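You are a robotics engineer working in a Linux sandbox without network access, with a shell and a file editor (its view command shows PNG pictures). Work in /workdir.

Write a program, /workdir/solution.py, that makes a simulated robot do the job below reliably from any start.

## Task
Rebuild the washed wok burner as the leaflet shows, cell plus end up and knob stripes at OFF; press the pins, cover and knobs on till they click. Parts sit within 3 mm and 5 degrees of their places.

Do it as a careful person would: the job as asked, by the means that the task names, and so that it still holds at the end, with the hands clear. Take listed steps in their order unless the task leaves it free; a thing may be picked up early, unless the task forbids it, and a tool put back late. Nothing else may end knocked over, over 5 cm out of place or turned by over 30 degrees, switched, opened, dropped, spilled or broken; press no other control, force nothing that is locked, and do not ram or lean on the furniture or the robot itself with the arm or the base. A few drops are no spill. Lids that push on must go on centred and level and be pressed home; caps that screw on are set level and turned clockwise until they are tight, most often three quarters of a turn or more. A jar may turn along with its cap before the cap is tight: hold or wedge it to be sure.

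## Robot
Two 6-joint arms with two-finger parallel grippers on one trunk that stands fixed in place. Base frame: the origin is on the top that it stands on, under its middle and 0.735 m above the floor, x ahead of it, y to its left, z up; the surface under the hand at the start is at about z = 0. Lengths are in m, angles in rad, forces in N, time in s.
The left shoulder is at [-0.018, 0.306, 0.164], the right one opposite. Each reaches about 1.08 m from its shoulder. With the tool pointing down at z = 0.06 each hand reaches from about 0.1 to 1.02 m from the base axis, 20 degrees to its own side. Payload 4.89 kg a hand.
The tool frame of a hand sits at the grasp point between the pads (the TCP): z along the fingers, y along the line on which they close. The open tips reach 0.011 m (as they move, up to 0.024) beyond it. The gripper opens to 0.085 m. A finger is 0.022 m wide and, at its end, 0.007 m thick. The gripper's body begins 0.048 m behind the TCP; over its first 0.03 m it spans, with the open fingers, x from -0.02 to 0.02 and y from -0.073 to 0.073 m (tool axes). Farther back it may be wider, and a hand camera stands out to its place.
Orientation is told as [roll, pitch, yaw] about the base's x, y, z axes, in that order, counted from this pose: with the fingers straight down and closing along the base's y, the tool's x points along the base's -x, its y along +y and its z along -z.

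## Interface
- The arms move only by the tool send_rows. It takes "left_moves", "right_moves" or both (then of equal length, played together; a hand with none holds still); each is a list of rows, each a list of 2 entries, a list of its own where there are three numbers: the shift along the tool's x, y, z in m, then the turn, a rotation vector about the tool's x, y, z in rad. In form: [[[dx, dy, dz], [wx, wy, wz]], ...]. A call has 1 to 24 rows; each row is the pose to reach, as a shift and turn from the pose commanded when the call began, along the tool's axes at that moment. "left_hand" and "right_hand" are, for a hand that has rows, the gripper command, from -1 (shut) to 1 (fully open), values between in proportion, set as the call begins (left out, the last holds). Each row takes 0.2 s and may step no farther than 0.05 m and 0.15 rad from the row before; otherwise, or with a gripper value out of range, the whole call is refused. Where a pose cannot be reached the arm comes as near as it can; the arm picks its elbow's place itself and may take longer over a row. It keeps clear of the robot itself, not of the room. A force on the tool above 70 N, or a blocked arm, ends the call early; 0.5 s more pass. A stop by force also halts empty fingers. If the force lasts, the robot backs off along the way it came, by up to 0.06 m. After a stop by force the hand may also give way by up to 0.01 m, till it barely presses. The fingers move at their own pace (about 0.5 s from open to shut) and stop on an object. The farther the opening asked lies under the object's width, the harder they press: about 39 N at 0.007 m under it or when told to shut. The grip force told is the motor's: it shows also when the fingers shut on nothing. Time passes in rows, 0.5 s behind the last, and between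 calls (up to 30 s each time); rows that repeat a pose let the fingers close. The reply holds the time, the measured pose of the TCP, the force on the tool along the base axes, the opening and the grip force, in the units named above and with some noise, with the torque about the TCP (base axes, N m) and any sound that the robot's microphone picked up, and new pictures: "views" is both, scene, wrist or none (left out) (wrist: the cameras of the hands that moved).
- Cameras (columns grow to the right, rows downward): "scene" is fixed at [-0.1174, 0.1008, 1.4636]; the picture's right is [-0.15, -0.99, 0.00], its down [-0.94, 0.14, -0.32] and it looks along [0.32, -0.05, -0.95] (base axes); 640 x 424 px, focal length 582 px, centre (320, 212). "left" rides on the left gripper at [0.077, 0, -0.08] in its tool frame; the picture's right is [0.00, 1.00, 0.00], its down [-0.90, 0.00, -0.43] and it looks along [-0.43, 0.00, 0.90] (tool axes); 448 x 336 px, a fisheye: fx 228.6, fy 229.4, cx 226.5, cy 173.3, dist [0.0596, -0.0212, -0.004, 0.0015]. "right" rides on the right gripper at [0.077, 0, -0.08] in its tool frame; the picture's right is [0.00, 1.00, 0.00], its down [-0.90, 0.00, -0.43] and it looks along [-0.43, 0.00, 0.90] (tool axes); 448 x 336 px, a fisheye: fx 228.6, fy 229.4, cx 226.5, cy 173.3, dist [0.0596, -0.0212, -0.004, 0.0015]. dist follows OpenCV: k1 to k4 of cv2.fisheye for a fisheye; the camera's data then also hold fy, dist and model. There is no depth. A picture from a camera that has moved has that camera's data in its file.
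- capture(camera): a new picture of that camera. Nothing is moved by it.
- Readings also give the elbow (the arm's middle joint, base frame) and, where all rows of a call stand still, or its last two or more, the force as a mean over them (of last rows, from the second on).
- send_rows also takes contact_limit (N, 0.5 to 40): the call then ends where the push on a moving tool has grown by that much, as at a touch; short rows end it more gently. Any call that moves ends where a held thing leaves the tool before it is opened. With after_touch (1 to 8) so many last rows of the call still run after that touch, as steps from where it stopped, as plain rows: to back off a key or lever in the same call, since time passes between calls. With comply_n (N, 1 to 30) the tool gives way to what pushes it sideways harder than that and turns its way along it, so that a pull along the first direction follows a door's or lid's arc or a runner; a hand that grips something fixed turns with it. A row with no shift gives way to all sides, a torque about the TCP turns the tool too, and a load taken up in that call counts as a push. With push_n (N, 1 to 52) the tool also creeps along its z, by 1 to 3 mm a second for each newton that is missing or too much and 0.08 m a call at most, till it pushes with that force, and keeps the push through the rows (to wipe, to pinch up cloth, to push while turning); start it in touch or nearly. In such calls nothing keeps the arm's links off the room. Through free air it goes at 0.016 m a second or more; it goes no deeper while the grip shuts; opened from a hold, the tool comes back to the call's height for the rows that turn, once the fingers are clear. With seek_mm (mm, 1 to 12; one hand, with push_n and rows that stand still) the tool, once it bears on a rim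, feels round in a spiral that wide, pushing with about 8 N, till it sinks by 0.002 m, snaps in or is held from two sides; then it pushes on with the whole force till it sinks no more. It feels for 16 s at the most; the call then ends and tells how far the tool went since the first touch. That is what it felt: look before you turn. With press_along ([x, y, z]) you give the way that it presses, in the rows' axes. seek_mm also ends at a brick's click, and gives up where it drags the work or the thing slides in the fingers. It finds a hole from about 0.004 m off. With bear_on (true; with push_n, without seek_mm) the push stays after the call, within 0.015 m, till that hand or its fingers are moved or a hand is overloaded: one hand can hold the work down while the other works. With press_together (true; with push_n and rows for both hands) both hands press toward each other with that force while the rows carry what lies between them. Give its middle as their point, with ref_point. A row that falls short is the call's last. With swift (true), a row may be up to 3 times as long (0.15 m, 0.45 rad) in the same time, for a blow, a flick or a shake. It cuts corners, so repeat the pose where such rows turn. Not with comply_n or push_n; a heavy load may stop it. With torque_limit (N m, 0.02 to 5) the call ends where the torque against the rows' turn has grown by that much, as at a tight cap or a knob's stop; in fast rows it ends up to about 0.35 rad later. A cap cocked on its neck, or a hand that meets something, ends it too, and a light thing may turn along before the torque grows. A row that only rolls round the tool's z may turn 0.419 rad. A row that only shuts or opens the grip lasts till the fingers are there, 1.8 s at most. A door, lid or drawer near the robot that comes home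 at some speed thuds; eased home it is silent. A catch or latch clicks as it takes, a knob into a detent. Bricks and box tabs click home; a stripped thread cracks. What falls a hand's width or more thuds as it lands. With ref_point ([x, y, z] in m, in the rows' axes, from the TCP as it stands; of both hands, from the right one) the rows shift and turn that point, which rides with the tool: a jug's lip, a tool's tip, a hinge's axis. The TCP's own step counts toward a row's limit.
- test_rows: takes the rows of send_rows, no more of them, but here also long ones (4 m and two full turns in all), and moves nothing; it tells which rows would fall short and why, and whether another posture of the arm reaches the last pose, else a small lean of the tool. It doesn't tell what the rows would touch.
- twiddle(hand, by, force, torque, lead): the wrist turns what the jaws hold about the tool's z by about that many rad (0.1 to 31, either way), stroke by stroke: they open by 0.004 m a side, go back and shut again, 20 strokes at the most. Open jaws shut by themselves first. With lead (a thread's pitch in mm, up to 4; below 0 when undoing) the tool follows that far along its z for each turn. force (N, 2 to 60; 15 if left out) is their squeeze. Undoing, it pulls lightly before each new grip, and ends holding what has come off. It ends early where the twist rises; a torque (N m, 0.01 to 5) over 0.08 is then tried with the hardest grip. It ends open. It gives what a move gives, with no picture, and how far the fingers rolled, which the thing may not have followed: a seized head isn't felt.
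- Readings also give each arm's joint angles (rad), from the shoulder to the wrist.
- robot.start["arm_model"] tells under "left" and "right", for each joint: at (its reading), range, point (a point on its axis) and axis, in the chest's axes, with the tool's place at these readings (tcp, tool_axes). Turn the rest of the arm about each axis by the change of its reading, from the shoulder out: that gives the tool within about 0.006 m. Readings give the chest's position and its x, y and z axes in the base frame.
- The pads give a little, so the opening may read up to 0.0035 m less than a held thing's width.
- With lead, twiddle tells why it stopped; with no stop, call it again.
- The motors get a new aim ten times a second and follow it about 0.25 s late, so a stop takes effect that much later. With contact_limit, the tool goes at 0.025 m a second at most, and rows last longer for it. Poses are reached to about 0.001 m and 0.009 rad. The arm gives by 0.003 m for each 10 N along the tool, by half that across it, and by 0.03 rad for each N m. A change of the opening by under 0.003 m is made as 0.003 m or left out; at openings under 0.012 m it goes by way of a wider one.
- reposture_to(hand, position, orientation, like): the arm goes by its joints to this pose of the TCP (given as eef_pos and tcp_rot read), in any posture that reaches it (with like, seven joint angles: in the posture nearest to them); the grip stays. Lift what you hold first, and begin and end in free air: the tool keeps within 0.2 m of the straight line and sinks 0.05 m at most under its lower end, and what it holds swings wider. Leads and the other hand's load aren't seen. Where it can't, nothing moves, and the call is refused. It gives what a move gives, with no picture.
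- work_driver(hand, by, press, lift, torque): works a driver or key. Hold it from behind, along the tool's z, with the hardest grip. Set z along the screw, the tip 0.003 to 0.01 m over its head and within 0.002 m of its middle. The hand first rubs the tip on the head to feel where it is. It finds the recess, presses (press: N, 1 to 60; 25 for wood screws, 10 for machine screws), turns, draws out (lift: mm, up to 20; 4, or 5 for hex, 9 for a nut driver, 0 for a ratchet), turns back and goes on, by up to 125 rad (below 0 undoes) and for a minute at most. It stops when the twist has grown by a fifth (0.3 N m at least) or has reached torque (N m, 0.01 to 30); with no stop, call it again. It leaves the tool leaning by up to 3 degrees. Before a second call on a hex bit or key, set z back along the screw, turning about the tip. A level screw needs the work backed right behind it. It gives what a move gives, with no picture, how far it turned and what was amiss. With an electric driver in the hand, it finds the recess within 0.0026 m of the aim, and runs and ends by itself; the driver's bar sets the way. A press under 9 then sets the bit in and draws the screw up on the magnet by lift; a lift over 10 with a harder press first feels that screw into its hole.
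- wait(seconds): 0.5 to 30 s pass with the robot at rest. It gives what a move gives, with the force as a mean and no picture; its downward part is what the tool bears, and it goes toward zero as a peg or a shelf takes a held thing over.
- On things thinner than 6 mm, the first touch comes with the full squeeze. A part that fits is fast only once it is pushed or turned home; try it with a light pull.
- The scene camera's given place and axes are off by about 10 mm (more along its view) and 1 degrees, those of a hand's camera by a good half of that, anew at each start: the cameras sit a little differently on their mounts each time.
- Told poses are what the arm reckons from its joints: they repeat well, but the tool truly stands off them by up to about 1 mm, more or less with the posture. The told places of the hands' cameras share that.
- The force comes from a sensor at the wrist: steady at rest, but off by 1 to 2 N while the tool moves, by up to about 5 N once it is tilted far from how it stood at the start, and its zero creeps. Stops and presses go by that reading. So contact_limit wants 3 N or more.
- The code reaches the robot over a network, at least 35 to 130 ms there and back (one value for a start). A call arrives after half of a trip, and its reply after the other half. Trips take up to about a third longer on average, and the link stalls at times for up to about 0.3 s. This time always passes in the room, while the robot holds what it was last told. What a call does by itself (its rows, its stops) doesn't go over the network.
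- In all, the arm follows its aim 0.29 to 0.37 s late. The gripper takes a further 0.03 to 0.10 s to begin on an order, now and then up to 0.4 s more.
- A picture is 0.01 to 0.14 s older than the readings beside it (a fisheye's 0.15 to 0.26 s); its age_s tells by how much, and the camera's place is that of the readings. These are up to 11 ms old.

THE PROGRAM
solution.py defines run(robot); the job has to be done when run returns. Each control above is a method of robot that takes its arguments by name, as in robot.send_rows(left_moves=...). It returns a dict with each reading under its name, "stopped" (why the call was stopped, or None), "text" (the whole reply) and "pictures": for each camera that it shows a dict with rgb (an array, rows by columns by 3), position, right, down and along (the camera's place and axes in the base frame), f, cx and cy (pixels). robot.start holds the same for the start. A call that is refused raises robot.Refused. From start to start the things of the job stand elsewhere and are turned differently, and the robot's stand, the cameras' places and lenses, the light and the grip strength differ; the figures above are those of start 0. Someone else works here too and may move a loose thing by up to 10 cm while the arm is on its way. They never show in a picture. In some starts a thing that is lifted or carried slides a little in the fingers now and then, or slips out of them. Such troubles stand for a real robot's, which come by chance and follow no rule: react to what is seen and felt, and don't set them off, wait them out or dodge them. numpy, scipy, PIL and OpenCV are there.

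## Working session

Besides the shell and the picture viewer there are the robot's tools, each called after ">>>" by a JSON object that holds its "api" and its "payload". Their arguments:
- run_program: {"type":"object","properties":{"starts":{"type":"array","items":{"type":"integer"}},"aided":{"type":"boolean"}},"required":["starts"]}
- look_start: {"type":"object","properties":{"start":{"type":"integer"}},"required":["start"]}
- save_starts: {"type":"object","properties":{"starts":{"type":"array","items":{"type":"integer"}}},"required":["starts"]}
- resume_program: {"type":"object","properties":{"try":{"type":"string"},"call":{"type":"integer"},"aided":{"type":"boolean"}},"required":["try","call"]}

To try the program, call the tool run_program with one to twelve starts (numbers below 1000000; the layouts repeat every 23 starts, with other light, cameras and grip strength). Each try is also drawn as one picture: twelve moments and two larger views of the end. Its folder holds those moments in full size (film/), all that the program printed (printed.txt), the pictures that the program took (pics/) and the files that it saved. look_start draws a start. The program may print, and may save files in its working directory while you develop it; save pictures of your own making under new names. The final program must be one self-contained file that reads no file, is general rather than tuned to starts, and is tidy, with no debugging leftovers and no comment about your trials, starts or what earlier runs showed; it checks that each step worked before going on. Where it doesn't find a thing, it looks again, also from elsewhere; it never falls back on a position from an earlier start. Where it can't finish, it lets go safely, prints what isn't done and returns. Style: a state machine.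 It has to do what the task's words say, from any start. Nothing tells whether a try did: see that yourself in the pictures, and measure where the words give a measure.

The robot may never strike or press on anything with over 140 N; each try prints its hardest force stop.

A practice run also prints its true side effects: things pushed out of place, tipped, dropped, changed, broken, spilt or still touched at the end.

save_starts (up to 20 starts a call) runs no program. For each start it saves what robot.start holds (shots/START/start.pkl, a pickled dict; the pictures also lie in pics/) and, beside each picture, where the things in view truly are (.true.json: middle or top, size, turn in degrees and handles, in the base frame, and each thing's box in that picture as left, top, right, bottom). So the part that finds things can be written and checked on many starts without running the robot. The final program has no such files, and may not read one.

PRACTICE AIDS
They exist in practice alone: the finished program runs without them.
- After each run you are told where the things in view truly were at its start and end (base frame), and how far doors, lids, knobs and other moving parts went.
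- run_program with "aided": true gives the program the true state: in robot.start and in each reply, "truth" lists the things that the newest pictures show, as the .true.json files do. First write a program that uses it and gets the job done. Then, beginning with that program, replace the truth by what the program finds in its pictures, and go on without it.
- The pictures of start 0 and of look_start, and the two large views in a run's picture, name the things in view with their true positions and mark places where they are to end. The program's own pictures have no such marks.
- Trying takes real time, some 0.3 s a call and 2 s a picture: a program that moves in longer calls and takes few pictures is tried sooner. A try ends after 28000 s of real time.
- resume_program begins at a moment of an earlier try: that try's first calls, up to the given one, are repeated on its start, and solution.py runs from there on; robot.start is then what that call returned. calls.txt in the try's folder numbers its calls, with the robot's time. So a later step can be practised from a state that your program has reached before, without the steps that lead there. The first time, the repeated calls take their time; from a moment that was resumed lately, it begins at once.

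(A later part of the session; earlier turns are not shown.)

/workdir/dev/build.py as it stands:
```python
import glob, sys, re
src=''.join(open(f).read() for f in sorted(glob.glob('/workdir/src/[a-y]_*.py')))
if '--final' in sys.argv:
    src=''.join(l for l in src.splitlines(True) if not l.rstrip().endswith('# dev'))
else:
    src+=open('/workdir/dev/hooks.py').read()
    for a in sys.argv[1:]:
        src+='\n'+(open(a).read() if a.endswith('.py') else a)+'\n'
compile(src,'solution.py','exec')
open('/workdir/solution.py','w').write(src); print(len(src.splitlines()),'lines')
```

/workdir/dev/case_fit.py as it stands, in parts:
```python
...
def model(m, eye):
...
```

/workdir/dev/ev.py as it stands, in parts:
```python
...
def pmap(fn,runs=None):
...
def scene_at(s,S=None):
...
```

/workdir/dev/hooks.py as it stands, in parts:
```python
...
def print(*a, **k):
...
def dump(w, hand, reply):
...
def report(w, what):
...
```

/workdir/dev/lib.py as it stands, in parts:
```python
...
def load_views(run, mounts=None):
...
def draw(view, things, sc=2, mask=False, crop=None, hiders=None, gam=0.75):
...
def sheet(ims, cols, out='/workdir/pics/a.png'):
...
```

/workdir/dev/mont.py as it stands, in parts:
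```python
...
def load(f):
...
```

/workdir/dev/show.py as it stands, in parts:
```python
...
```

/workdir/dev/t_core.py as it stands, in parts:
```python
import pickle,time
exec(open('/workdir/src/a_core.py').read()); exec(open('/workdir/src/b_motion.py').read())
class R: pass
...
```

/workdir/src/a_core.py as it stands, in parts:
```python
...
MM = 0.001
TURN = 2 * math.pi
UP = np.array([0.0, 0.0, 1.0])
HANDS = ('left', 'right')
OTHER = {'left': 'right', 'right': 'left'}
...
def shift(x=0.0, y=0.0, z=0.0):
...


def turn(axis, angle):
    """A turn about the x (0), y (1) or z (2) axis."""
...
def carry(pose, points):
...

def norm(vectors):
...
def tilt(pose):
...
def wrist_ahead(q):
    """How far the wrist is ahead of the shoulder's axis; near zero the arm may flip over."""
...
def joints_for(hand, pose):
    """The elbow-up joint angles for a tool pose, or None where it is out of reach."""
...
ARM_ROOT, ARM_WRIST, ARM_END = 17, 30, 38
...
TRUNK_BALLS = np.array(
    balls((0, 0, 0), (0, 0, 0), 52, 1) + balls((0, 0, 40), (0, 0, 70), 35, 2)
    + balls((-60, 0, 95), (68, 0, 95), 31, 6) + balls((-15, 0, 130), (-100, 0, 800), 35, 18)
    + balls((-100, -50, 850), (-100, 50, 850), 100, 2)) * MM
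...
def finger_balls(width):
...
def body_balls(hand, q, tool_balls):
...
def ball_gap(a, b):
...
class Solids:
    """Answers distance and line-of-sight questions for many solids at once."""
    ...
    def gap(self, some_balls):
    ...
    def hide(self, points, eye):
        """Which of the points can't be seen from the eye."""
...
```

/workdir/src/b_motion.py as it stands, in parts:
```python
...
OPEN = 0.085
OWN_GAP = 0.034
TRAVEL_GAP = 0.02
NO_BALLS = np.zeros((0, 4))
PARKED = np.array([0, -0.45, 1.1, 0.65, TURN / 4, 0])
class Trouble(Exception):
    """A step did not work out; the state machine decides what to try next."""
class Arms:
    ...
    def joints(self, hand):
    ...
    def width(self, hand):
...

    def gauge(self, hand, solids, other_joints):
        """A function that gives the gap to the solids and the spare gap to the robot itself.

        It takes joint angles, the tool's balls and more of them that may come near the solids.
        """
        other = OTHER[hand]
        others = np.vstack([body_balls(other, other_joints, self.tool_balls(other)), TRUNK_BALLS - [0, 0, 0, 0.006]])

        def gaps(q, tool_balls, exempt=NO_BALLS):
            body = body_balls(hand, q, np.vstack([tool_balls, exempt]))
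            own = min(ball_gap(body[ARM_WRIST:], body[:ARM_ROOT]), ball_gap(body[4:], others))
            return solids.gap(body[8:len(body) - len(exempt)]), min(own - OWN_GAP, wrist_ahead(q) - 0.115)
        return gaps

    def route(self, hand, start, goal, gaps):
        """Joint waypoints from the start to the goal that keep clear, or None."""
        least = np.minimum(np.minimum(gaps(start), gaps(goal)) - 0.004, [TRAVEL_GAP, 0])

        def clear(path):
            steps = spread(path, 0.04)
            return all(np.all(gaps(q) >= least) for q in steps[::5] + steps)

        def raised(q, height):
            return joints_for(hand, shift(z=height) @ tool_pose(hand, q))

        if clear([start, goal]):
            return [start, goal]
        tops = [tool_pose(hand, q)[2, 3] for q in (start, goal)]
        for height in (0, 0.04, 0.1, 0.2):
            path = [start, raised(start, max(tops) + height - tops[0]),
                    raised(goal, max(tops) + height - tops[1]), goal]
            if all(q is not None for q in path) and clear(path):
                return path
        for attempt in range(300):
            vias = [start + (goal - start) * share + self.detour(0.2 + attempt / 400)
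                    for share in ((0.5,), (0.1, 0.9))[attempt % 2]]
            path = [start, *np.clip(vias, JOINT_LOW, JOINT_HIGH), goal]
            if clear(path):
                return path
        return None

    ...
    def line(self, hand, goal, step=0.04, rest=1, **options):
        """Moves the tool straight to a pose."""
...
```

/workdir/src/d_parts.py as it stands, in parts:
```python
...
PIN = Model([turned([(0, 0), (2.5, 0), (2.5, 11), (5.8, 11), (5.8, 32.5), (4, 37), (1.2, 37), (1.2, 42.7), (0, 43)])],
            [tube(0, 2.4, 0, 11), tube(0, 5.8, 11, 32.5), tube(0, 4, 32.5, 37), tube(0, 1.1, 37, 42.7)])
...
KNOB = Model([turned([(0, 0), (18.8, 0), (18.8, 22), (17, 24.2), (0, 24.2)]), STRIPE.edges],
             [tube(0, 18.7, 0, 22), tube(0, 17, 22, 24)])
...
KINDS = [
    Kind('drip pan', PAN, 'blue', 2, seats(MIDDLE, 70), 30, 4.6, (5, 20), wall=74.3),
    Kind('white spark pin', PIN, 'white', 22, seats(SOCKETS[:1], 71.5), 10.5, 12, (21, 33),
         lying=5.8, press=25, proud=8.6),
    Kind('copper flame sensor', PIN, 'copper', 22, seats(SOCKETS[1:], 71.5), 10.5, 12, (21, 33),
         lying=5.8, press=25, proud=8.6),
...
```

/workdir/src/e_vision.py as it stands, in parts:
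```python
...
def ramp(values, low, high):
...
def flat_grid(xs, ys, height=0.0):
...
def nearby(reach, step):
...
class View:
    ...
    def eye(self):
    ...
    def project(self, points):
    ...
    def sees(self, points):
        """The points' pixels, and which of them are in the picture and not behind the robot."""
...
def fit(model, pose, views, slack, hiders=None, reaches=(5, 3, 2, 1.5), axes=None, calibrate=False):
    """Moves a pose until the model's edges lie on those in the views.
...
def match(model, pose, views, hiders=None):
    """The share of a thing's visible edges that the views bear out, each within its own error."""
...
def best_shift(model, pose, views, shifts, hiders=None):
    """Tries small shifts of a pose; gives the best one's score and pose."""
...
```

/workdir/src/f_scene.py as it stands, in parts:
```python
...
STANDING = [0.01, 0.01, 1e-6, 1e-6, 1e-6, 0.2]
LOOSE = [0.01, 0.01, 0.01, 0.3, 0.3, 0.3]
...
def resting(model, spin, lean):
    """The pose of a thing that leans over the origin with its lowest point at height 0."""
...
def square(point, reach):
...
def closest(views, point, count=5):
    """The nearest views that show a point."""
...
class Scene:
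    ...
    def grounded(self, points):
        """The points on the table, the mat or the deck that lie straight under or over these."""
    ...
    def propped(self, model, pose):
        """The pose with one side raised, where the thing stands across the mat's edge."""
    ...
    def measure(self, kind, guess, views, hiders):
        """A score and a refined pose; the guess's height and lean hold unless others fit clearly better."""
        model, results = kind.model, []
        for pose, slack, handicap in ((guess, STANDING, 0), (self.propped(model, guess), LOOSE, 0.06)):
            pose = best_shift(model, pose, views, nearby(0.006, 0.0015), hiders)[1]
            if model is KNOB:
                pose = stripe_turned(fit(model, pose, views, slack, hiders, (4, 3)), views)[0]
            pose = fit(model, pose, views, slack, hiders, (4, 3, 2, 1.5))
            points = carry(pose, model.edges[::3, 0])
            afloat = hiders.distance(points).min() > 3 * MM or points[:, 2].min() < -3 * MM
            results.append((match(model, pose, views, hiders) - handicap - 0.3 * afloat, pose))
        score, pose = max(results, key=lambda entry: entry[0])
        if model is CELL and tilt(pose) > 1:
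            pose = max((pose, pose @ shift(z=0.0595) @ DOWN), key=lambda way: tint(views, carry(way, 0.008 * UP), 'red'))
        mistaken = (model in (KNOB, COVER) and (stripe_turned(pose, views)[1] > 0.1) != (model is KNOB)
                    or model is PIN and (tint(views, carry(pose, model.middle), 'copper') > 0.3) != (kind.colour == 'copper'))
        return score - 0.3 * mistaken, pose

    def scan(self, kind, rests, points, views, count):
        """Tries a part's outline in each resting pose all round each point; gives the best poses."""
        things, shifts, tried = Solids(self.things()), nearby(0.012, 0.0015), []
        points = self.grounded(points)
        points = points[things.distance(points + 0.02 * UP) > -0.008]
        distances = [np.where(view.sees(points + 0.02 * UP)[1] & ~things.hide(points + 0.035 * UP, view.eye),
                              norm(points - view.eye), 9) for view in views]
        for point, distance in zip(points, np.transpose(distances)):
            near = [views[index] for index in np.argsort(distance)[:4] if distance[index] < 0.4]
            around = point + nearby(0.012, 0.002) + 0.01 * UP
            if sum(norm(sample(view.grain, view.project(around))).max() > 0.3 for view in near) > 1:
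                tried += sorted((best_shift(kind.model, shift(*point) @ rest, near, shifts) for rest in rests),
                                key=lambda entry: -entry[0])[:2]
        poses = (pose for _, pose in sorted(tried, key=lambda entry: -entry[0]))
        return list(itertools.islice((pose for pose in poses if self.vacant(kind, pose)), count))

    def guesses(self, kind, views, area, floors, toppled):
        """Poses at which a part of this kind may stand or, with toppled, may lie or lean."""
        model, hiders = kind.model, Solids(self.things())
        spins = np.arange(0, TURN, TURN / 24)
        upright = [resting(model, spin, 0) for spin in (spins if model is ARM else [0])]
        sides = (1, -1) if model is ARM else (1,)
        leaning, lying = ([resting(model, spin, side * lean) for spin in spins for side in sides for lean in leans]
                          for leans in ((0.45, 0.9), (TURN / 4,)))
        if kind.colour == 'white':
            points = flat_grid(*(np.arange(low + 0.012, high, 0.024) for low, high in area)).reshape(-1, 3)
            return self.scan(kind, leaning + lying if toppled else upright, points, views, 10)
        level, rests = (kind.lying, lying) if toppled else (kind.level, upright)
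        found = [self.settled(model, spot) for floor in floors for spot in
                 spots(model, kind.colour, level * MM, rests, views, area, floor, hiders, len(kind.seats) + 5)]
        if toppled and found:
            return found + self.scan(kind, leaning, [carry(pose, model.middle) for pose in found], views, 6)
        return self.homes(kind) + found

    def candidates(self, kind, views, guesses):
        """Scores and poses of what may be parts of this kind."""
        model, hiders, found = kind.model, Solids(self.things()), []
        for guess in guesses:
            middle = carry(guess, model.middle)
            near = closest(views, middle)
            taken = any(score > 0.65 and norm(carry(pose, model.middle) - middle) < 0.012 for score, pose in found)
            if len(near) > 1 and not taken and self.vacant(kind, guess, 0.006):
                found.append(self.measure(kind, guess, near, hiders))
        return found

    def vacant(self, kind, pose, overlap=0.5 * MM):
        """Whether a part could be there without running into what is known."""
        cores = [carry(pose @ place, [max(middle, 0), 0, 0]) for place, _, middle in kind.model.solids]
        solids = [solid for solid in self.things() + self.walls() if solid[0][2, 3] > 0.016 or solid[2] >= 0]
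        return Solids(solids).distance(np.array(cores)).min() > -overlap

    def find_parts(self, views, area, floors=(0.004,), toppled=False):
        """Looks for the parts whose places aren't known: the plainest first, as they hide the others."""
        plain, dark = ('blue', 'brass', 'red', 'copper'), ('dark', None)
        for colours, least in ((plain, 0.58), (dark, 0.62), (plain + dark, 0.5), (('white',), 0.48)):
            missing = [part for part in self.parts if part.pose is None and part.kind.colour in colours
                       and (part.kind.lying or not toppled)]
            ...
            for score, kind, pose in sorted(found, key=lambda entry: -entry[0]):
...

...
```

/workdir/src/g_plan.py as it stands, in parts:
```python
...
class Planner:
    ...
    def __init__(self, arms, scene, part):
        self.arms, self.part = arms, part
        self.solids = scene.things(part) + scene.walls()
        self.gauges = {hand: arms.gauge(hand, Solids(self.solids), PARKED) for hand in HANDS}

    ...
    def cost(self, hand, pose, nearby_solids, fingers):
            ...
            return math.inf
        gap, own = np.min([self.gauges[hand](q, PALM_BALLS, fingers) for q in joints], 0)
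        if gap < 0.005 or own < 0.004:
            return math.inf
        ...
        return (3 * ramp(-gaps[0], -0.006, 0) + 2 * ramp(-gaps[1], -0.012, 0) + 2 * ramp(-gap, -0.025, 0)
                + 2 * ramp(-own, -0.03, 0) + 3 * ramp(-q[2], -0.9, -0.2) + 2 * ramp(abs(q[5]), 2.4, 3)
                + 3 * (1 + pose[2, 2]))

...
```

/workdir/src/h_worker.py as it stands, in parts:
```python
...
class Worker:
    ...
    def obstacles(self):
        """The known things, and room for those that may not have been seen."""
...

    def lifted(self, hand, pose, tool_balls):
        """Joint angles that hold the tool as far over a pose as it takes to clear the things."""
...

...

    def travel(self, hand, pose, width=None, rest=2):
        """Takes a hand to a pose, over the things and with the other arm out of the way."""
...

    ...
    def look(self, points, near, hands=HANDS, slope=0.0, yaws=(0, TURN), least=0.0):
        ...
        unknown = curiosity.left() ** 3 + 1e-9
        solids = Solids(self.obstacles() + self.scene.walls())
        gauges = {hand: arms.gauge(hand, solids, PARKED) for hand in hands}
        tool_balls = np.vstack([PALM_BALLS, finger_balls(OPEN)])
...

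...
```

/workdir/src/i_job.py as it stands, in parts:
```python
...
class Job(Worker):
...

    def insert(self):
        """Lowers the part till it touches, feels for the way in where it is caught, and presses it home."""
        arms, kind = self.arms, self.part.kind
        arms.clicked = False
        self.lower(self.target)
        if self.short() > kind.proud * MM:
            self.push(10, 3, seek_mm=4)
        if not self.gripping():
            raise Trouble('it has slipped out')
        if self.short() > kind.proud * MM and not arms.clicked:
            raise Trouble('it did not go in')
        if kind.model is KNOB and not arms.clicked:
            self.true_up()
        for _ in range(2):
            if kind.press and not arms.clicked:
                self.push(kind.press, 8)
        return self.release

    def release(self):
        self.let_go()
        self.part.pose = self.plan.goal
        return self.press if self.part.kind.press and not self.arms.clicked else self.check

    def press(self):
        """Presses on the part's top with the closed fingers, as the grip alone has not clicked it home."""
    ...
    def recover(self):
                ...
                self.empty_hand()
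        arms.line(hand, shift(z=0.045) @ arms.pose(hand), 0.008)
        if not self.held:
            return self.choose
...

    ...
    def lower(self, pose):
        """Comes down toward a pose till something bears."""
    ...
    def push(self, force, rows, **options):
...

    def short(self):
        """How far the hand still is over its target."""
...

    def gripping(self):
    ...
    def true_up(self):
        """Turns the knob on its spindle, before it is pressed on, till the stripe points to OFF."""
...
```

```bash
cd /workdir && python3 - <<'EOF'
p='/workdir/src/b_motion.py'; s=open(p).read()
old=s[s.index("    def gauge(self"):s.index("    def route(self")]
new='''    def gauge(self, hand, things, walls, other_joints):
        """A function that gives the gap to the things, and the gap to spare to the walls and the robot itself.

        It takes joint angles, the tool's balls and more of them that may come near the things.
        """
        things, walls, other = Solids(things), Solids(walls), OTHER[hand]
        others = np.vstack([body_balls(other, other_joints, self.tool_balls(other)), TRUNK_BALLS - [0, 0, 0, 0.006]])

        def gaps(q, tool_balls, exempt=NO_BALLS):
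            body = body_balls(hand, q, np.vstack([tool_balls, exempt]))
            own = min(ball_gap(body[ARM_WRIST:], body[:ARM_ROOT]), ball_gap(body[4:], others))
            spare = min(own - OWN_GAP, walls.gap(body[4:]) - WALL_GAP, wrist_ahead(q) - 0.115)
            return things.gap(body[8:len(body) - len(exempt)]), spare
        return gaps

'''
s=s.replace(old,new).replace("OWN_GAP = 0.034\n","OWN_GAP = 0.034\nWALL_GAP = 0.01\n")
open(p,'w').write(s)

p='/workdir/src/g_plan.py'; s=open(p).read()
s=s.replace("""        self.solids = scene.things(part) + scene.walls()
        self.gauges = {hand: arms.gauge(hand, Solids(self.solids), PARKED) for hand in HANDS}""","""        self.solids = scene.things(part)
        self.gauges = {hand: arms.gauge(hand, self.solids, scene.walls(), PARKED) for hand in HANDS}""")
s=s.replace("gap, own = np.min","gap, spare = np.min").replace("gap < 0.005 or own < 0.004","gap < 0.005 or spare < 0.004").replace("ramp(-own, -0.03, 0)","ramp(-spare, -0.03, 0)")
open(p,'w').write(s)

p='/workdir/src/h_worker.py'; s=open(p).read()
old=s[s.index("    def lifted(self"):s.index("    def travel(self")]
new='''    def gauge(self, hand, width=0):
        """The gaps of an arm with its load, and its fingers as they are and at another opening."""
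        arms = self.arms
        tool_balls = np.vstack([arms.tool_balls(hand), finger_balls(width or arms.width(hand))])
        gaps = arms.gauge(hand, self.obstacles(), self.scene.walls(), arms.joints(OTHER[hand]))
        return lambda q: gaps(q, tool_balls)

    def raised(self, hand, pose, gaps):
        """The pose raised till the tool clears the things, or as far as the arm safely goes."""
        least = None
        for _ in range(20):
            q, higher = (joints_for(hand, shift(z=height) @ pose) for height in (0, 0.01))
            if q is None or higher is None or gaps(q)[0] > TRAVEL_GAP:
                break
            least = min(gaps(q)[1] - 0.004, 0) if least is None else least
            if gaps(higher)[1] < least:
                break
            pose = shift(z=0.01) @ pose
        return pose

    def path(self, hand, pose, width=None):
        arms, gaps = self.arms, self.gauge(hand, width)
        leave, arrive = (joints_for(hand, self.raised(hand, end, gaps)) for end in (arms.pose(hand), pose))
        if arrive is None:
            return None
        route = arms.route(hand, arms.joints(hand) if leave is None else leave, arrive, gaps)
        return route and [arms.joints(hand), *route, joints_for(hand, pose)]

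'''
s=s.replace(old,new)
s=s.replace("""        solids = Solids(self.obstacles() + self.scene.walls())
        gauges = {hand: arms.gauge(hand, solids, PARKED) for hand in hands}""","""        gauges = {hand: arms.gauge(hand, self.obstacles(), self.scene.walls(), PARKED) for hand in hands}""")
open(p,'w').write(s)

p='/workdir/src/i_job.py'; s=open(p).read()
s=s.replace("        arms.line(hand, shift(z=0.045) @ arms.pose(hand), 0.008)\n        if not self.held:","        arms.line(hand, self.raised(hand, arms.pose(hand), self.gauge(hand)), 0.008)\n        if not self.held:")
old=s[s.index("    def insert(self"):s.index("    def release(self")]
new='''    def insert(self):
        """Lowers the part till it touches, feels for the way in where it is caught, and presses it home."""
        arms, kind = self.arms, self.part.kind
        arms.clicked = False
        self.lower(self.target)
        limit = kind.proud * MM
        if kind.model is PIN:
            limit = self.short() - 1.8 * MM
            self.push(10, 6)
        if self.short() > limit and not arms.clicked:
            self.push(10, 3, seek_mm=4)
        if not self.gripping():
            raise Trouble('it has slipped out')
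        if self.short() > limit and not arms.clicked:
            raise Trouble('it did not go in')
        if kind.model is KNOB and not arms.clicked:
            self.true_up()
        if kind.press and not arms.clicked:
            self.push(kind.press, 10)
        if kind.model is PIN and not arms.clicked and not self.holds_fast():
            raise Trouble('it did not go in')
        return self.release

'''
s=s.replace(old,new)
s=s.replace('''    def short(self):''','''    def holds_fast(self):
        """Whether the held part resists a light pull."""
        arms, hand = self.arms, self.plan.hand
        stopped = arms.line(hand, shift(z=0.004) @ arms.pose(hand), 0.0007, contact_limit=3.5)
        report(self, 'pull')  # dev
        return bool(stopped) and self.gripping()

    def short(self):''')
open(p,'w').write(s)
EOF
cat > dev/t_top.py <<'EOF'
exec(open('/workdir/dev/ev.py').read())
run='013_start45'; mounts={h:np.eye(4) for h in HANDS}; V,_=load_views(run,mounts); S=scene_at(V[41].info); mounts.update(S.mounts); S.mounts=mounts
kind=KINDS[1]; W=V[40:47]; H=Solids(S.things()); c=np.array([0.45,-0.313,0.019]); near=closest(W,c,4)
res=[]
for spin in np.arange(0,TURN,TURN/24):
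    g=shift(*c)@turn(2,spin)@turn(0,0.9)@shift(*-PIN.middle); sc,p=best_shift(PIN,g,near,nearby(0.006,0.0015),H); p=fit(PIN,p,near,LOOSE,H,(4,3,2,1.5)); res.append((match(PIN,p,near,H),sc,spin,p))
m,sc,spin,P=max(res,key=lambda r:r[0]); print(m,sc,spin,carry(P,PIN.middle),tilt(P),[round(match(PIN,P,[v],H),2) for v in W],S.vacant(kind,P))
for lean in (0.45,0.9,1.2,TURN/4):
    for z in (0,0.004,0.008):
        print(lean,z,round(best_shift(PIN,shift(c[0],c[1],z)@resting(PIN,spin,lean),near,nearby(0.012,0.0015))[0],2),end='; ')
t=time.process_time(); G=S.guesses(kind,W,square(c,0.13),(0.004,),True); print(time.process_time()-t)
for g in G: 
    sc,p=S.measure(kind,g,closest(W,carry(g,PIN.middle)),H); print((carry(g,PIN.middle)/MM).round(),round(tilt(g),2),round(best_shift(PIN,g,closest(W,carry(g,PIN.middle),4),np.zeros((1,3)))[0],2),round(sc,2),(carry(p,PIN.middle)/MM).round(),S.vacant(kind,p))
pickle.dump(P,open('/tmp/P.pkl','wb'))
EOF
python3 dev/t_top.py
```

```text
0.6307365017786535 0.21832673055453589 6.021385919380436 [ 0.45  -0.314  0.019] 0.9073622897910255 [0.0, np.float64(0.49), np.float64(0.58), np.float64(0.59), np.float64(0.49), np.float64(0.33), 0.0] True
0.45 0 0.13; 0.45 0.004 0.14; 0.45 0.008 0.15; 0.9 0 0.17; 0.9 0.004 0.17; 0.9 0.008 0.17; 1.2 0 0.15; 1.2 0.004 0.16; 1.2 0.008 0.13; 1.5707963267948966 0 0.1; 1.5707963267948966 0.004 0.13; 1.5707963267948966 0.008 0.12; 10.699419841000001
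[ 475. -185.    6.] 1.57 0.13 0.24 [ 471. -182.    6.] True
[ 368. -275.   15.] 0.9 0.13 0.26 [ 363. -273.   15.] True
[ 418. -374.   14.] 1.57 0.14 0.35 [ 413. -370.   14.] True
[ 472. -227.    6.] 1.57 0.14 0.31 [ 473. -233.    8.] True
[ 404. -257.    6.] 1.57 0.21 0.29 [ 395. -254.    6.] False
[ 344. -257.    6.] 1.57 0.23 0.27 [ 337. -252.    6.] False
[ 445. -257.    6.] 1.57 0.26 0.49 [ 445. -250.    6.] False
[ 407. -257.    6.] 1.57 0.2 0.33 [ 408. -254.    6.] True
[ 344. -254.    6.] 1.57 0.21 0.33 [ 338. -248.   11.] False
[ 370. -275.   15.] 0.9 0.08 0.31 [ 360. -266.   15.] True
```

```bash
cd /workdir && cat > dev/t_top.py <<'EOF'
exec(open('/workdir/dev/ev.py').read())
run='013_start45'; mounts={h:np.eye(4) for h in HANDS}; V,_=load_views(run,mounts); S=scene_at(V[41].info); mounts.update(S.mounts); S.mounts=mounts
kind=KINDS[1]; H=Solids(S.things()); c=np.array([0.45,-0.313,0.019])
spins=np.arange(0,TURN,TURN/24); rests=[resting(PIN,s,l) for s in spins for l in (0.45,0.9,TURN/4)]
def f(W):
    W=V[W[0]:W[1]]; t=time.process_time(); pts=flat_grid(*(np.arange(low+0.012,high,0.024) for low,high in square(c+0.02,0.13))).reshape(-1,3)
    G=S.scan(kind,rests,pts,W,200); t1=time.process_time(); R=[]
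    for i,g in enumerate(G):
        sc,p=S.measure(kind,g,closest(W,carry(g,PIN.middle)),H); R.append((round(sc,2),i,(carry(p,PIN.middle)/MM).round(),round(tilt(p),2),S.vacant(kind,p)))
    return f'{len(G)} {t1-t:.0f}s {time.process_time()-t1:.0f}s\n'+'\n'.join(map(str,sorted(R,key=lambda r:-r[0])[:7]))
pmap(f,[(40,44),(40,47),(20,33),(0,33)])
EOF
python3 dev/t_top.py | sed 's/np.float64//g; s/array//g; s/np.//g'
```

```text
143 8s 4s
((0.49), 4, ([ 449., -249.,    6.]), 1.57, False_)
((0.42), 1, ([ 372., -250.,    6.]), 1.57, False_)
((0.4), 2, ([ 383., -250.,    6.]), 1.57, False_)
((0.4), 6, ([ 383., -250.,    6.]), 1.57, False_)
((0.4), 27, ([ 421., -206.,   76.]), 1.57, True_)
((0.39), 9, ([ 432., -249.,    6.]), 1.57, False_)
((0.37), 47, ([ 447., -248.,   10.]), 1.75, False_)
153 10s 5s
((0.52), 17, ([ 380., -249.,    6.]), 1.57, False_)
((0.42), 7, ([ 403., -248.,    6.]), 1.57, False_)
((0.4), 10, ([ 383., -250.,    6.]), 1.57, False_)
((0.4), 35, ([ 421., -206.,   76.]), 1.57, True_)
((0.39), 12, ([ 425., -250.,    6.]), 1.57, False_)
((0.38), 9, ([ 446., -250.,    6.]), 1.57, False_)
((0.37), 16, ([ 370., -250.,    6.]), 1.57, False_)
179 10s 6s
((0.6), 15, ([ 420., -201.,   76.]), 1.57, False_)
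((0.49), 2, ([ 451., -314.,   19.]), 0.83, True_)
((0.47), 0, ([ 451., -314.,   19.]), 0.81, True_)
((0.43), 31, ([ 419., -201.,   78.]), 1.64, False_)
((0.43), 38, ([ 385., -262.,    6.]), 1.57, True_)
((0.39), 53, ([ 392., -221.,   76.]), 1.58, False_)
((0.36), 4, ([ 429., -261.,    6.]), 1.57, True_)
200 14s 8s
((0.43), 0, ([ 451., -314.,   20.]), 0.7, True_)
((0.43), 102, ([ 388., -209.,   71.]), 1.56, False_)
((0.39), 19, ([ 414., -269.,   15.]), 0.9, True_)
((0.39), 29, ([ 369., -270.,   15.]), 0.9, True_)
((0.39), 33, ([ 399., -203.,   71.]), 1.68, False_)
((0.38), 1, ([ 451., -314.,   20.]), 0.72, True_)
((0.37), 34, ([ 369., -270.,   15.]), 0.9, True_)
```

```bash
cd /workdir && cat > dev/t_x.py <<'EOF'
exec(open('/workdir/dev/ev.py').read())
run='013_start45'; mounts={h:np.eye(4) for h in HANDS}; V,_=load_views(run,mounts); S=scene_at(V[41].info); mounts.update(S.mounts); S.mounts=mounts
kind=KINDS[1]; H=Solids(S.things()); c=np.array([0.45,-0.313,0.019]); P=pickle.load(open('/tmp/P.pkl','rb')); W=V[40:47]
spins=np.arange(0,TURN,TURN/24); rests=[resting(PIN,s,l) for s in spins for l in (0.45,0.9,TURN/4)]
print([ (round(best_shift(PIN,P,[v],np.zeros((1,3)))[0],2),round(best_shift(PIN,P,[v],nearby(0.003,0.0005))[0],2),round(norm(v.eye-c),2), H.hide(np.array([c,c+0.02*UP]),v.eye)) for v in W])
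pts=flat_grid(*(np.arange(low+0.012,high,0.024) for low,high in square(c+0.02,0.13))).reshape(-1,3); pts=S.grounded(pts[norm(pts[:,:2]-c[:2])<0.025])
for p in pts:
    d=[np.where(v.sees(p[None]+0.02*UP)[1]&~H.hide(p[None]+0.035*UP,v.eye),norm(p-v.eye),9)[0] for v in W]; idx=[i for i in np.argsort(d)[:4] if d[i]<0.4]
    R=sorted((best_shift(PIN,shift(*p)@r,[W[i] for i in idx],nearby(0.012,0.0015)) for r in rests),key=lambda e:-e[0])[:4]
    print((p/MM).round(),idx,[(round(s,2),(carry(g,PIN.middle)/MM).round().tolist(),round(math.acos(g[:3,2]@P[:3,2]),2),bool(S.vacant(kind,g))) for s,g in R])
ims=[draw(v,[(PIN,P)],4,crop=(c,300),hiders=H) for v in W[1:5]]
for v in W[1:5]:
    g=cv2.resize((norm(v.grain)*255).astype(np.uint8),None,fx=4,fy=4); q=(v.project(c)+.5)*4; ims.append(cv2.rotate(cv2.cvtColor(cv2.getRectSubPix(g,(300,300),(float(q[0]),float(q[1]))),8),cv2.ROTATE_180))
sheet(ims,4)
EOF
python3 dev/t_x.py | sed 's/np.float64//g; s/array//g; s/np.//g'
```

```text
[((0.04), (0.09), (0.21), ([ True, False])), ((0.19), (0.22), (0.26), ([False, False])), ((0.48), (0.48), (0.15), ([False, False])), ((0.37), (0.41), (0.17), ([False, False])), ((0.23), (0.32), (0.27), ([False, False])), ((0.15), (0.2), (0.42), ([False, False])), ((0.0), (0.0), (0.23), ([False, False]))]
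[ 448. -315.    8.] [int64(2), int64(3), int64(0), int64(1)] [((0.2), [450.0, -309.0, 23.0], 0.08, True), ((0.19), [451.0, -309.0, 23.0], 0.28, True), ((0.17), [453.0, -316.0, 23.0], 0.13, True), ((0.17), [445.0, -312.0, 23.0], 0.33, True)]
[ 472. -315.    8.] [int64(3), int64(2), int64(0), int64(4)] [((0.15), [466.0, -327.0, 23.0], 0.08, True), ((0.15), [462.0, -321.0, 23.0], 0.13, True), ((0.15), [468.0, -324.0, 23.0], 0.53, True), ((0.13), [469.0, -318.0, 23.0], 0.69, True)]
[ 448. -291.    0.] [int64(2), int64(3), int64(0), int64(1)] [((0.15), [447.0, -280.0, 15.0], 0.69, True), ((0.13), [450.0, -280.0, 15.0], 0.73, True), ((0.12), [445.0, -280.0, 15.0], 0.33, True), ((0.12), [453.0, -300.0, 15.0], 0.28, True)]
```

View /workdir/pics/a.png

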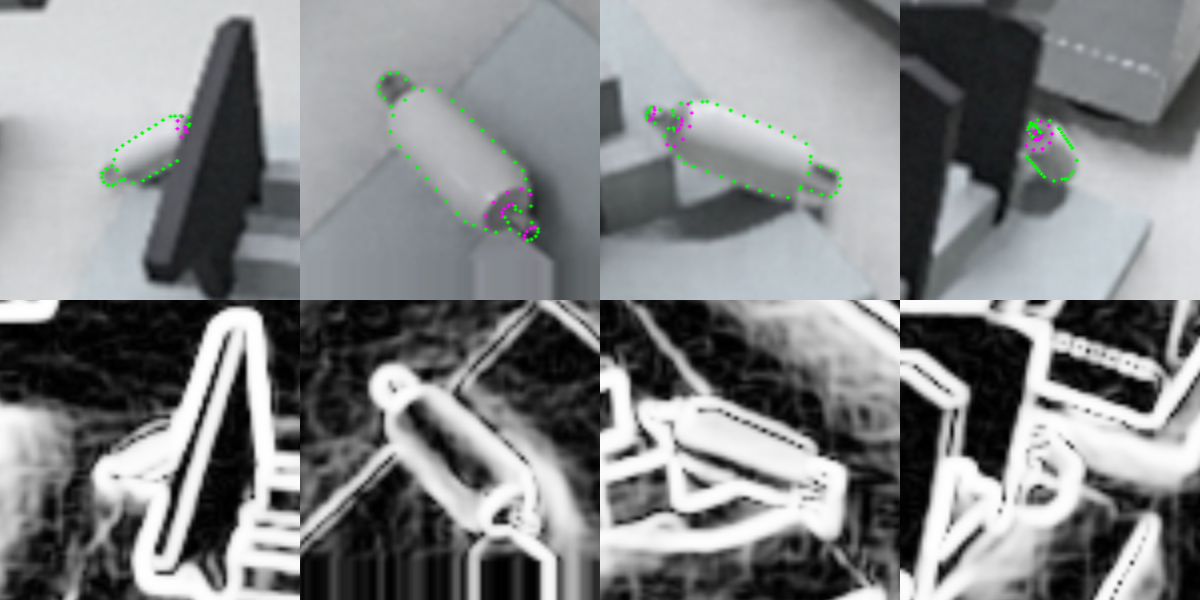

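```bash
cd /workdir && python3 - <<'EOF'
p='/workdir/src/f_scene.py'; s=open(p).read()
s=s.replace("""        for pose, slack, handicap in ((guess, STANDING, 0), (self.propped(model, guess), LOOSE, 0.06)):
""","""        starts = [(guess, STANDING, 0), (self.propped(model, guess), LOOSE, 0.06)]
        if tilt(guess) > 0.3:
            starts += [(shift(z=height * MM) @ guess, LOOSE, 0.03) for height in (-6, -3, 0, 4)]
        for pose, slack, handicap in starts:
""")
s=s.replace("return self.scan(kind, leaning + lying if toppled else upright, points, views, 10)","return self.scan(kind, leaning + lying if toppled else upright, points, views, 30 if toppled else 10)")
s=s.replace("for leans in ((0.45, 0.9), (TURN / 4,)))","for leans in ((0.5, 0.88, 1.25), (TURN / 4,)))")
open(p,'w').write(s)
EOF
sed -i 's/(0.45,0.9,TURN\/4)/(0.5,0.88,1.25,TURN\/4)/; s/W,200)/W,40)/; s/\[:7\]/[:4]/' dev/t_top.py; python3 dev/t_top.py | sed 's/np.float64//g; s/array//g; s/np.//g'
```

```text
40 11s 3s
((0.55), 33, ([ 450., -314.,   19.]), 0.9, True_)
((0.49), 5, ([ 404., -250.,    8.]), 1.63, False_)
((0.48), 7, ([ 380., -249.,    6.]), 1.59, False_)
((0.46), 2, ([ 376., -250.,    7.]), 1.48, False_)
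40 13s 4s
((0.57), 20, ([ 380., -249.,    6.]), 1.51, False_)
((0.48), 11, ([ 380., -249.,    6.]), 1.59, False_)
((0.42), 8, ([ 403., -248.,    6.]), 1.57, False_)
((0.39), 5, ([ 472., -213.,    6.]), 1.24, True_)
40 14s 4s
((0.61), 18, ([ 420., -200.,   77.]), 1.39, False_)
((0.56), 0, ([ 451., -314.,   19.]), 0.89, True_)
((0.55), 3, ([ 451., -314.,   19.]), 0.87, True_)
((0.51), 31, ([ 419., -201.,   76.]), 1.58, False_)
40 19s 4s
((0.65), 11, ([ 449., -153.,   76.]), 1.6, False_)
((0.56), 0, ([ 451., -314.,   19.]), 0.89, True_)
((0.5), 16, ([ 413., -364.,   17.]), 1.55, False_)
((0.49), 1, ([ 451., -314.,   19.]), 0.86, True_)
```

```bash
cd /workdir && python3 - <<'EOF'
p='/workdir/src/f_scene.py'; s=open(p).read()
old=s[s.index("    def vacant(self"):s.index("    def find_parts(self")]
new='''    def vacant(self, kind, pose, overlap=3 * MM):
        """Whether a part could be there without running into what is known."""
        cores = [[*carry(pose @ place, [max(middle, 0), 0, 0]), half.min()] for place, half, middle in kind.model.solids]
        solids = [solid for solid in self.things() + self.walls() if solid[0][2, 3] > 0.016 or solid[2] >= 0]
        return Solids(solids).gap(np.array(cores)) > -overlap

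'''
s=s.replace(old,new).replace("self.vacant(kind, guess, 0.006)","self.vacant(kind, guess, 9 * MM)").replace("30 if toppled else 10","70 if toppled else 10")
s=s.replace("if self.vacant(kind, pose)), count","if self.vacant(kind, pose, 4 * MM)), count")
open(p,'w').write(s)
EOF
sed -i 's/W,40)/W,70)/' dev/t_top.py; python3 dev/t_top.py | sed 's/np.float64//g; s/array//g; s/np.//g'; export OMP_NUM_THREADS=1 OPENBLAS_NUM_THREADS=1; cat dev/t_find.py; python3 dev/t_find.py
```

```text
70 10s 5s
((0.58), 48, ([ 462., -215.,   66.]), 1.55, False_)
((0.55), 38, ([ 450., -314.,   19.]), 0.9, True_)
((0.49), 7, ([ 404., -250.,    8.]), 1.63, False_)
((0.48), 9, ([ 380., -249.,    6.]), 1.59, False_)
70 13s 6s
((0.57), 23, ([ 380., -249.,    6.]), 1.51, False_)
((0.54), 45, ([ 450., -314.,   19.]), 0.9, True_)
((0.48), 11, ([ 380., -249.,    6.]), 1.59, False_)
((0.47), 53, ([ 462., -216.,   66.]), 1.53, False_)
70 14s 7s
((0.61), 20, ([ 420., -200.,   77.]), 1.39, False_)
((0.56), 0, ([ 451., -314.,   19.]), 0.89, True_)
((0.55), 3, ([ 451., -314.,   19.]), 0.87, True_)
((0.51), 9, ([ 413., -364.,   17.]), 1.53, True_)
70 19s 7s
((0.56), 0, ([ 451., -314.,   19.]), 0.89, True_)
((0.5), 15, ([ 413., -364.,   17.]), 1.55, True_)
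((0.49), 1, ([ 451., -314.,   19.]), 0.86, True_)
((0.45), 46, ([ 432., -428.,    9.]), 1.54, True_)
exec(open('/workdir/dev/ev.py').read())
def f(run):
    global found_trace, trace
    S,V=prepared(run); T=all_truth(run); rec=[]; sp=[]
    found_trace=lambda sc,k,s,p,ok: rec.append((k,s,p,ok))
    trace=lambda *a: sp.append(a[1]) if a[0]=='specks' else None
    t0=time.time(); S.find_mat([v for v in V if v.info.get('state')!='close']); S.mat=fit(MAT,S.mat,closest(V,carry(S.mat,MAT.middle),8),STANDING,Solids(moved(S.case,CASE.solids)))
    S.find_parts(V,S.area); out=f'{run} {time.time()-t0:.0f}s '
    good={}; bad={}
    for k,s,p,ok in rec:
        m=carry(p,k.model.middle); d=min([norm(m-t['centre']) for t in T if KEY[k.name] in t['name']]+[9])
        (good if d<0.006 or (ok and k.name.split()[0] in('copper','knob') and s>0.6) else bad).setdefault(KEY[k.name],[]).append((round(s,2),bool(ok),round(d*1000,1)))
    out+=' '.join(f"{k}:{min([s for s,ok,d in v if ok]+[9]):.2f}" for k,v in good.items())
    out+='\n    false '+' '.join(f"{k}:{max(v)[0]:.2f}{'!TAKEN' if any(x[1] for x in v) else ''}" for k,v in bad.items() if max(v)[0]>0.4 or k=='white')
    out+=' MISSING '+str([p.kind.name for p in S.parts if p.pose is None])*any(p.pose is None for p in S.parts)
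    return out
pmap(f)
012_start0 12s ring:0.87 pan:0.75 centre:0.71 red:0.66 copper:0.60 cover:0.91 knob:0.78 arm:0.64 bezel:0.69 head:0.71 white:0.59
    false bezel:0.43 white:0.32 MISSING 
012_start1 11s ring:0.91 centre:0.84 pan:0.80 copper:0.75 red:0.73 knob:0.72 cover:0.88 bezel:0.83 arm:0.78 head:0.70 white:0.64
    false cover:0.47 bezel:0.41 white:0.29 MISSING 
012_start10 10s ring:0.91 centre:0.85 pan:0.80 red:0.72 copper:0.70 cover:0.92 knob:0.88 bezel:0.82 arm:0.75 head:0.72 white:0.56
    false bezel:0.48 cover:0.46 white:0.63 MISSING 
012_start11 11s ring:0.93 pan:0.81 centre:0.76 copper:0.73 red:0.67 cover:0.93 bezel:0.86 arm:0.75 knob:0.77 head:0.69 white:0.59
    false cover:0.59 arm:0.51 bezel:0.47 white:0.35 MISSING 
012_start12 13s ring:0.87 pan:0.78 centre:0.73 red:0.61 copper:0.60 cover:0.90 knob:0.78 arm:0.59 bezel:0.70 head:0.70 white:0.59
    false bezel:0.45 cover:0.43 white:0.33 MISSING 
012_start13 11s ring:0.92 pan:0.82 centre:0.77 copper:0.71 red:0.68 knob:0.85 bezel:0.81 cover:0.81 arm:0.67 head:0.71 white:0.57
    false arm:0.52 white:0.35 MISSING 
012_start3 12s ring:0.82 centre:0.79 pan:0.78 copper:0.72 red:0.65 cover:0.91 knob:0.71 bezel:0.74 arm:0.62 head:0.74 white:0.62
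    false arm:0.51 cover:0.44 bezel:0.42 white:0.39 MISSING 
012_start4 11s ring:0.90 pan:0.80 centre:0.70 copper:0.66 red:0.63 knob:0.80 bezel:0.80 arm:0.72 head:0.71 cover:0.68 white:0.59
    false cover:0.46 head:0.44 white:0.30 MISSING 
012_start6 10s ring:0.94 centre:0.79 pan:0.77 red:0.69 copper:0.64 cover:0.89 bezel:0.78 knob:0.74 arm:0.63 head:0.70 white:0.59
    false cover:0.48 white:0.32 MISSING 
012_start7 12s ring:0.91 pan:0.75 centre:0.72 copper:0.59 red:0.52 bezel:0.77 knob:0.77 head:0.72 arm:0.62 cover:0.63 white:0.52
    false cover:0.52 white:0.46 MISSING 
012_start8 11s ring:0.88 centre:0.81 pan:0.72 red:0.64 copper:0.59 knob:0.83 cover:0.84 bezel:0.79 arm:0.74 head:0.67 white:0.53
    false bezel:0.41 white:0.29 MISSING 
012_start9 13s ring:0.94 pan:0.85 centre:0.74 red:0.65 copper:0.64 cover:0.88 knob:0.85 bezel:0.71 arm:0.67 head:0.70 white:0.56
    false white:0.29 MISSING ['knob']
```

```bash
cd /workdir && python3 dev/build.py; export OMP_NUM_THREADS=1 OPENBLAS_NUM_THREADS=1; timeout 500 python3 dev/t_plan.py 0 3 4 10 16 21 22 18
```

```text
1934 lines
0 t=192 cpu=17 white:l4.4/0.4 ring:l5.6/0.4
3 t=180 cpu=20 copper:l3.2/0.4 ring:l6.4/0.4 cover:r4.6/0.6
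4 t=170 cpu=30 white:r3.0/0.4 ring:r6.3/0.0 bezel:r5.5/0.2 bezel:r5.3/0.4 knob:r2.3/0.4 knob:NONE[ 17. -40.]
10 t=194 cpu=20 head:l3.9/0.4 ring:l5.6/0.4 cover:r6.7/0.4
16 t=178 cpu=24 head:l3.4/0.4 knob:l3.4/0.4 knob:l7.1/0.4
21 t=217 cpu=24 copper:l4.8/0.4 bezel:l5.6/0.0 bezel:l6.0/0.4 knob:r3.4/0.4
22 t=212 cpu=25 ring:l7.7/0.4 bezel:l5.5/0.4 knob:r3.5/0.4
18 t=189 cpu=21 head:l3.1/0.4 ring:l5.6/0.4 cover:r6.3/0.6 knob:l3.9/0.4
```

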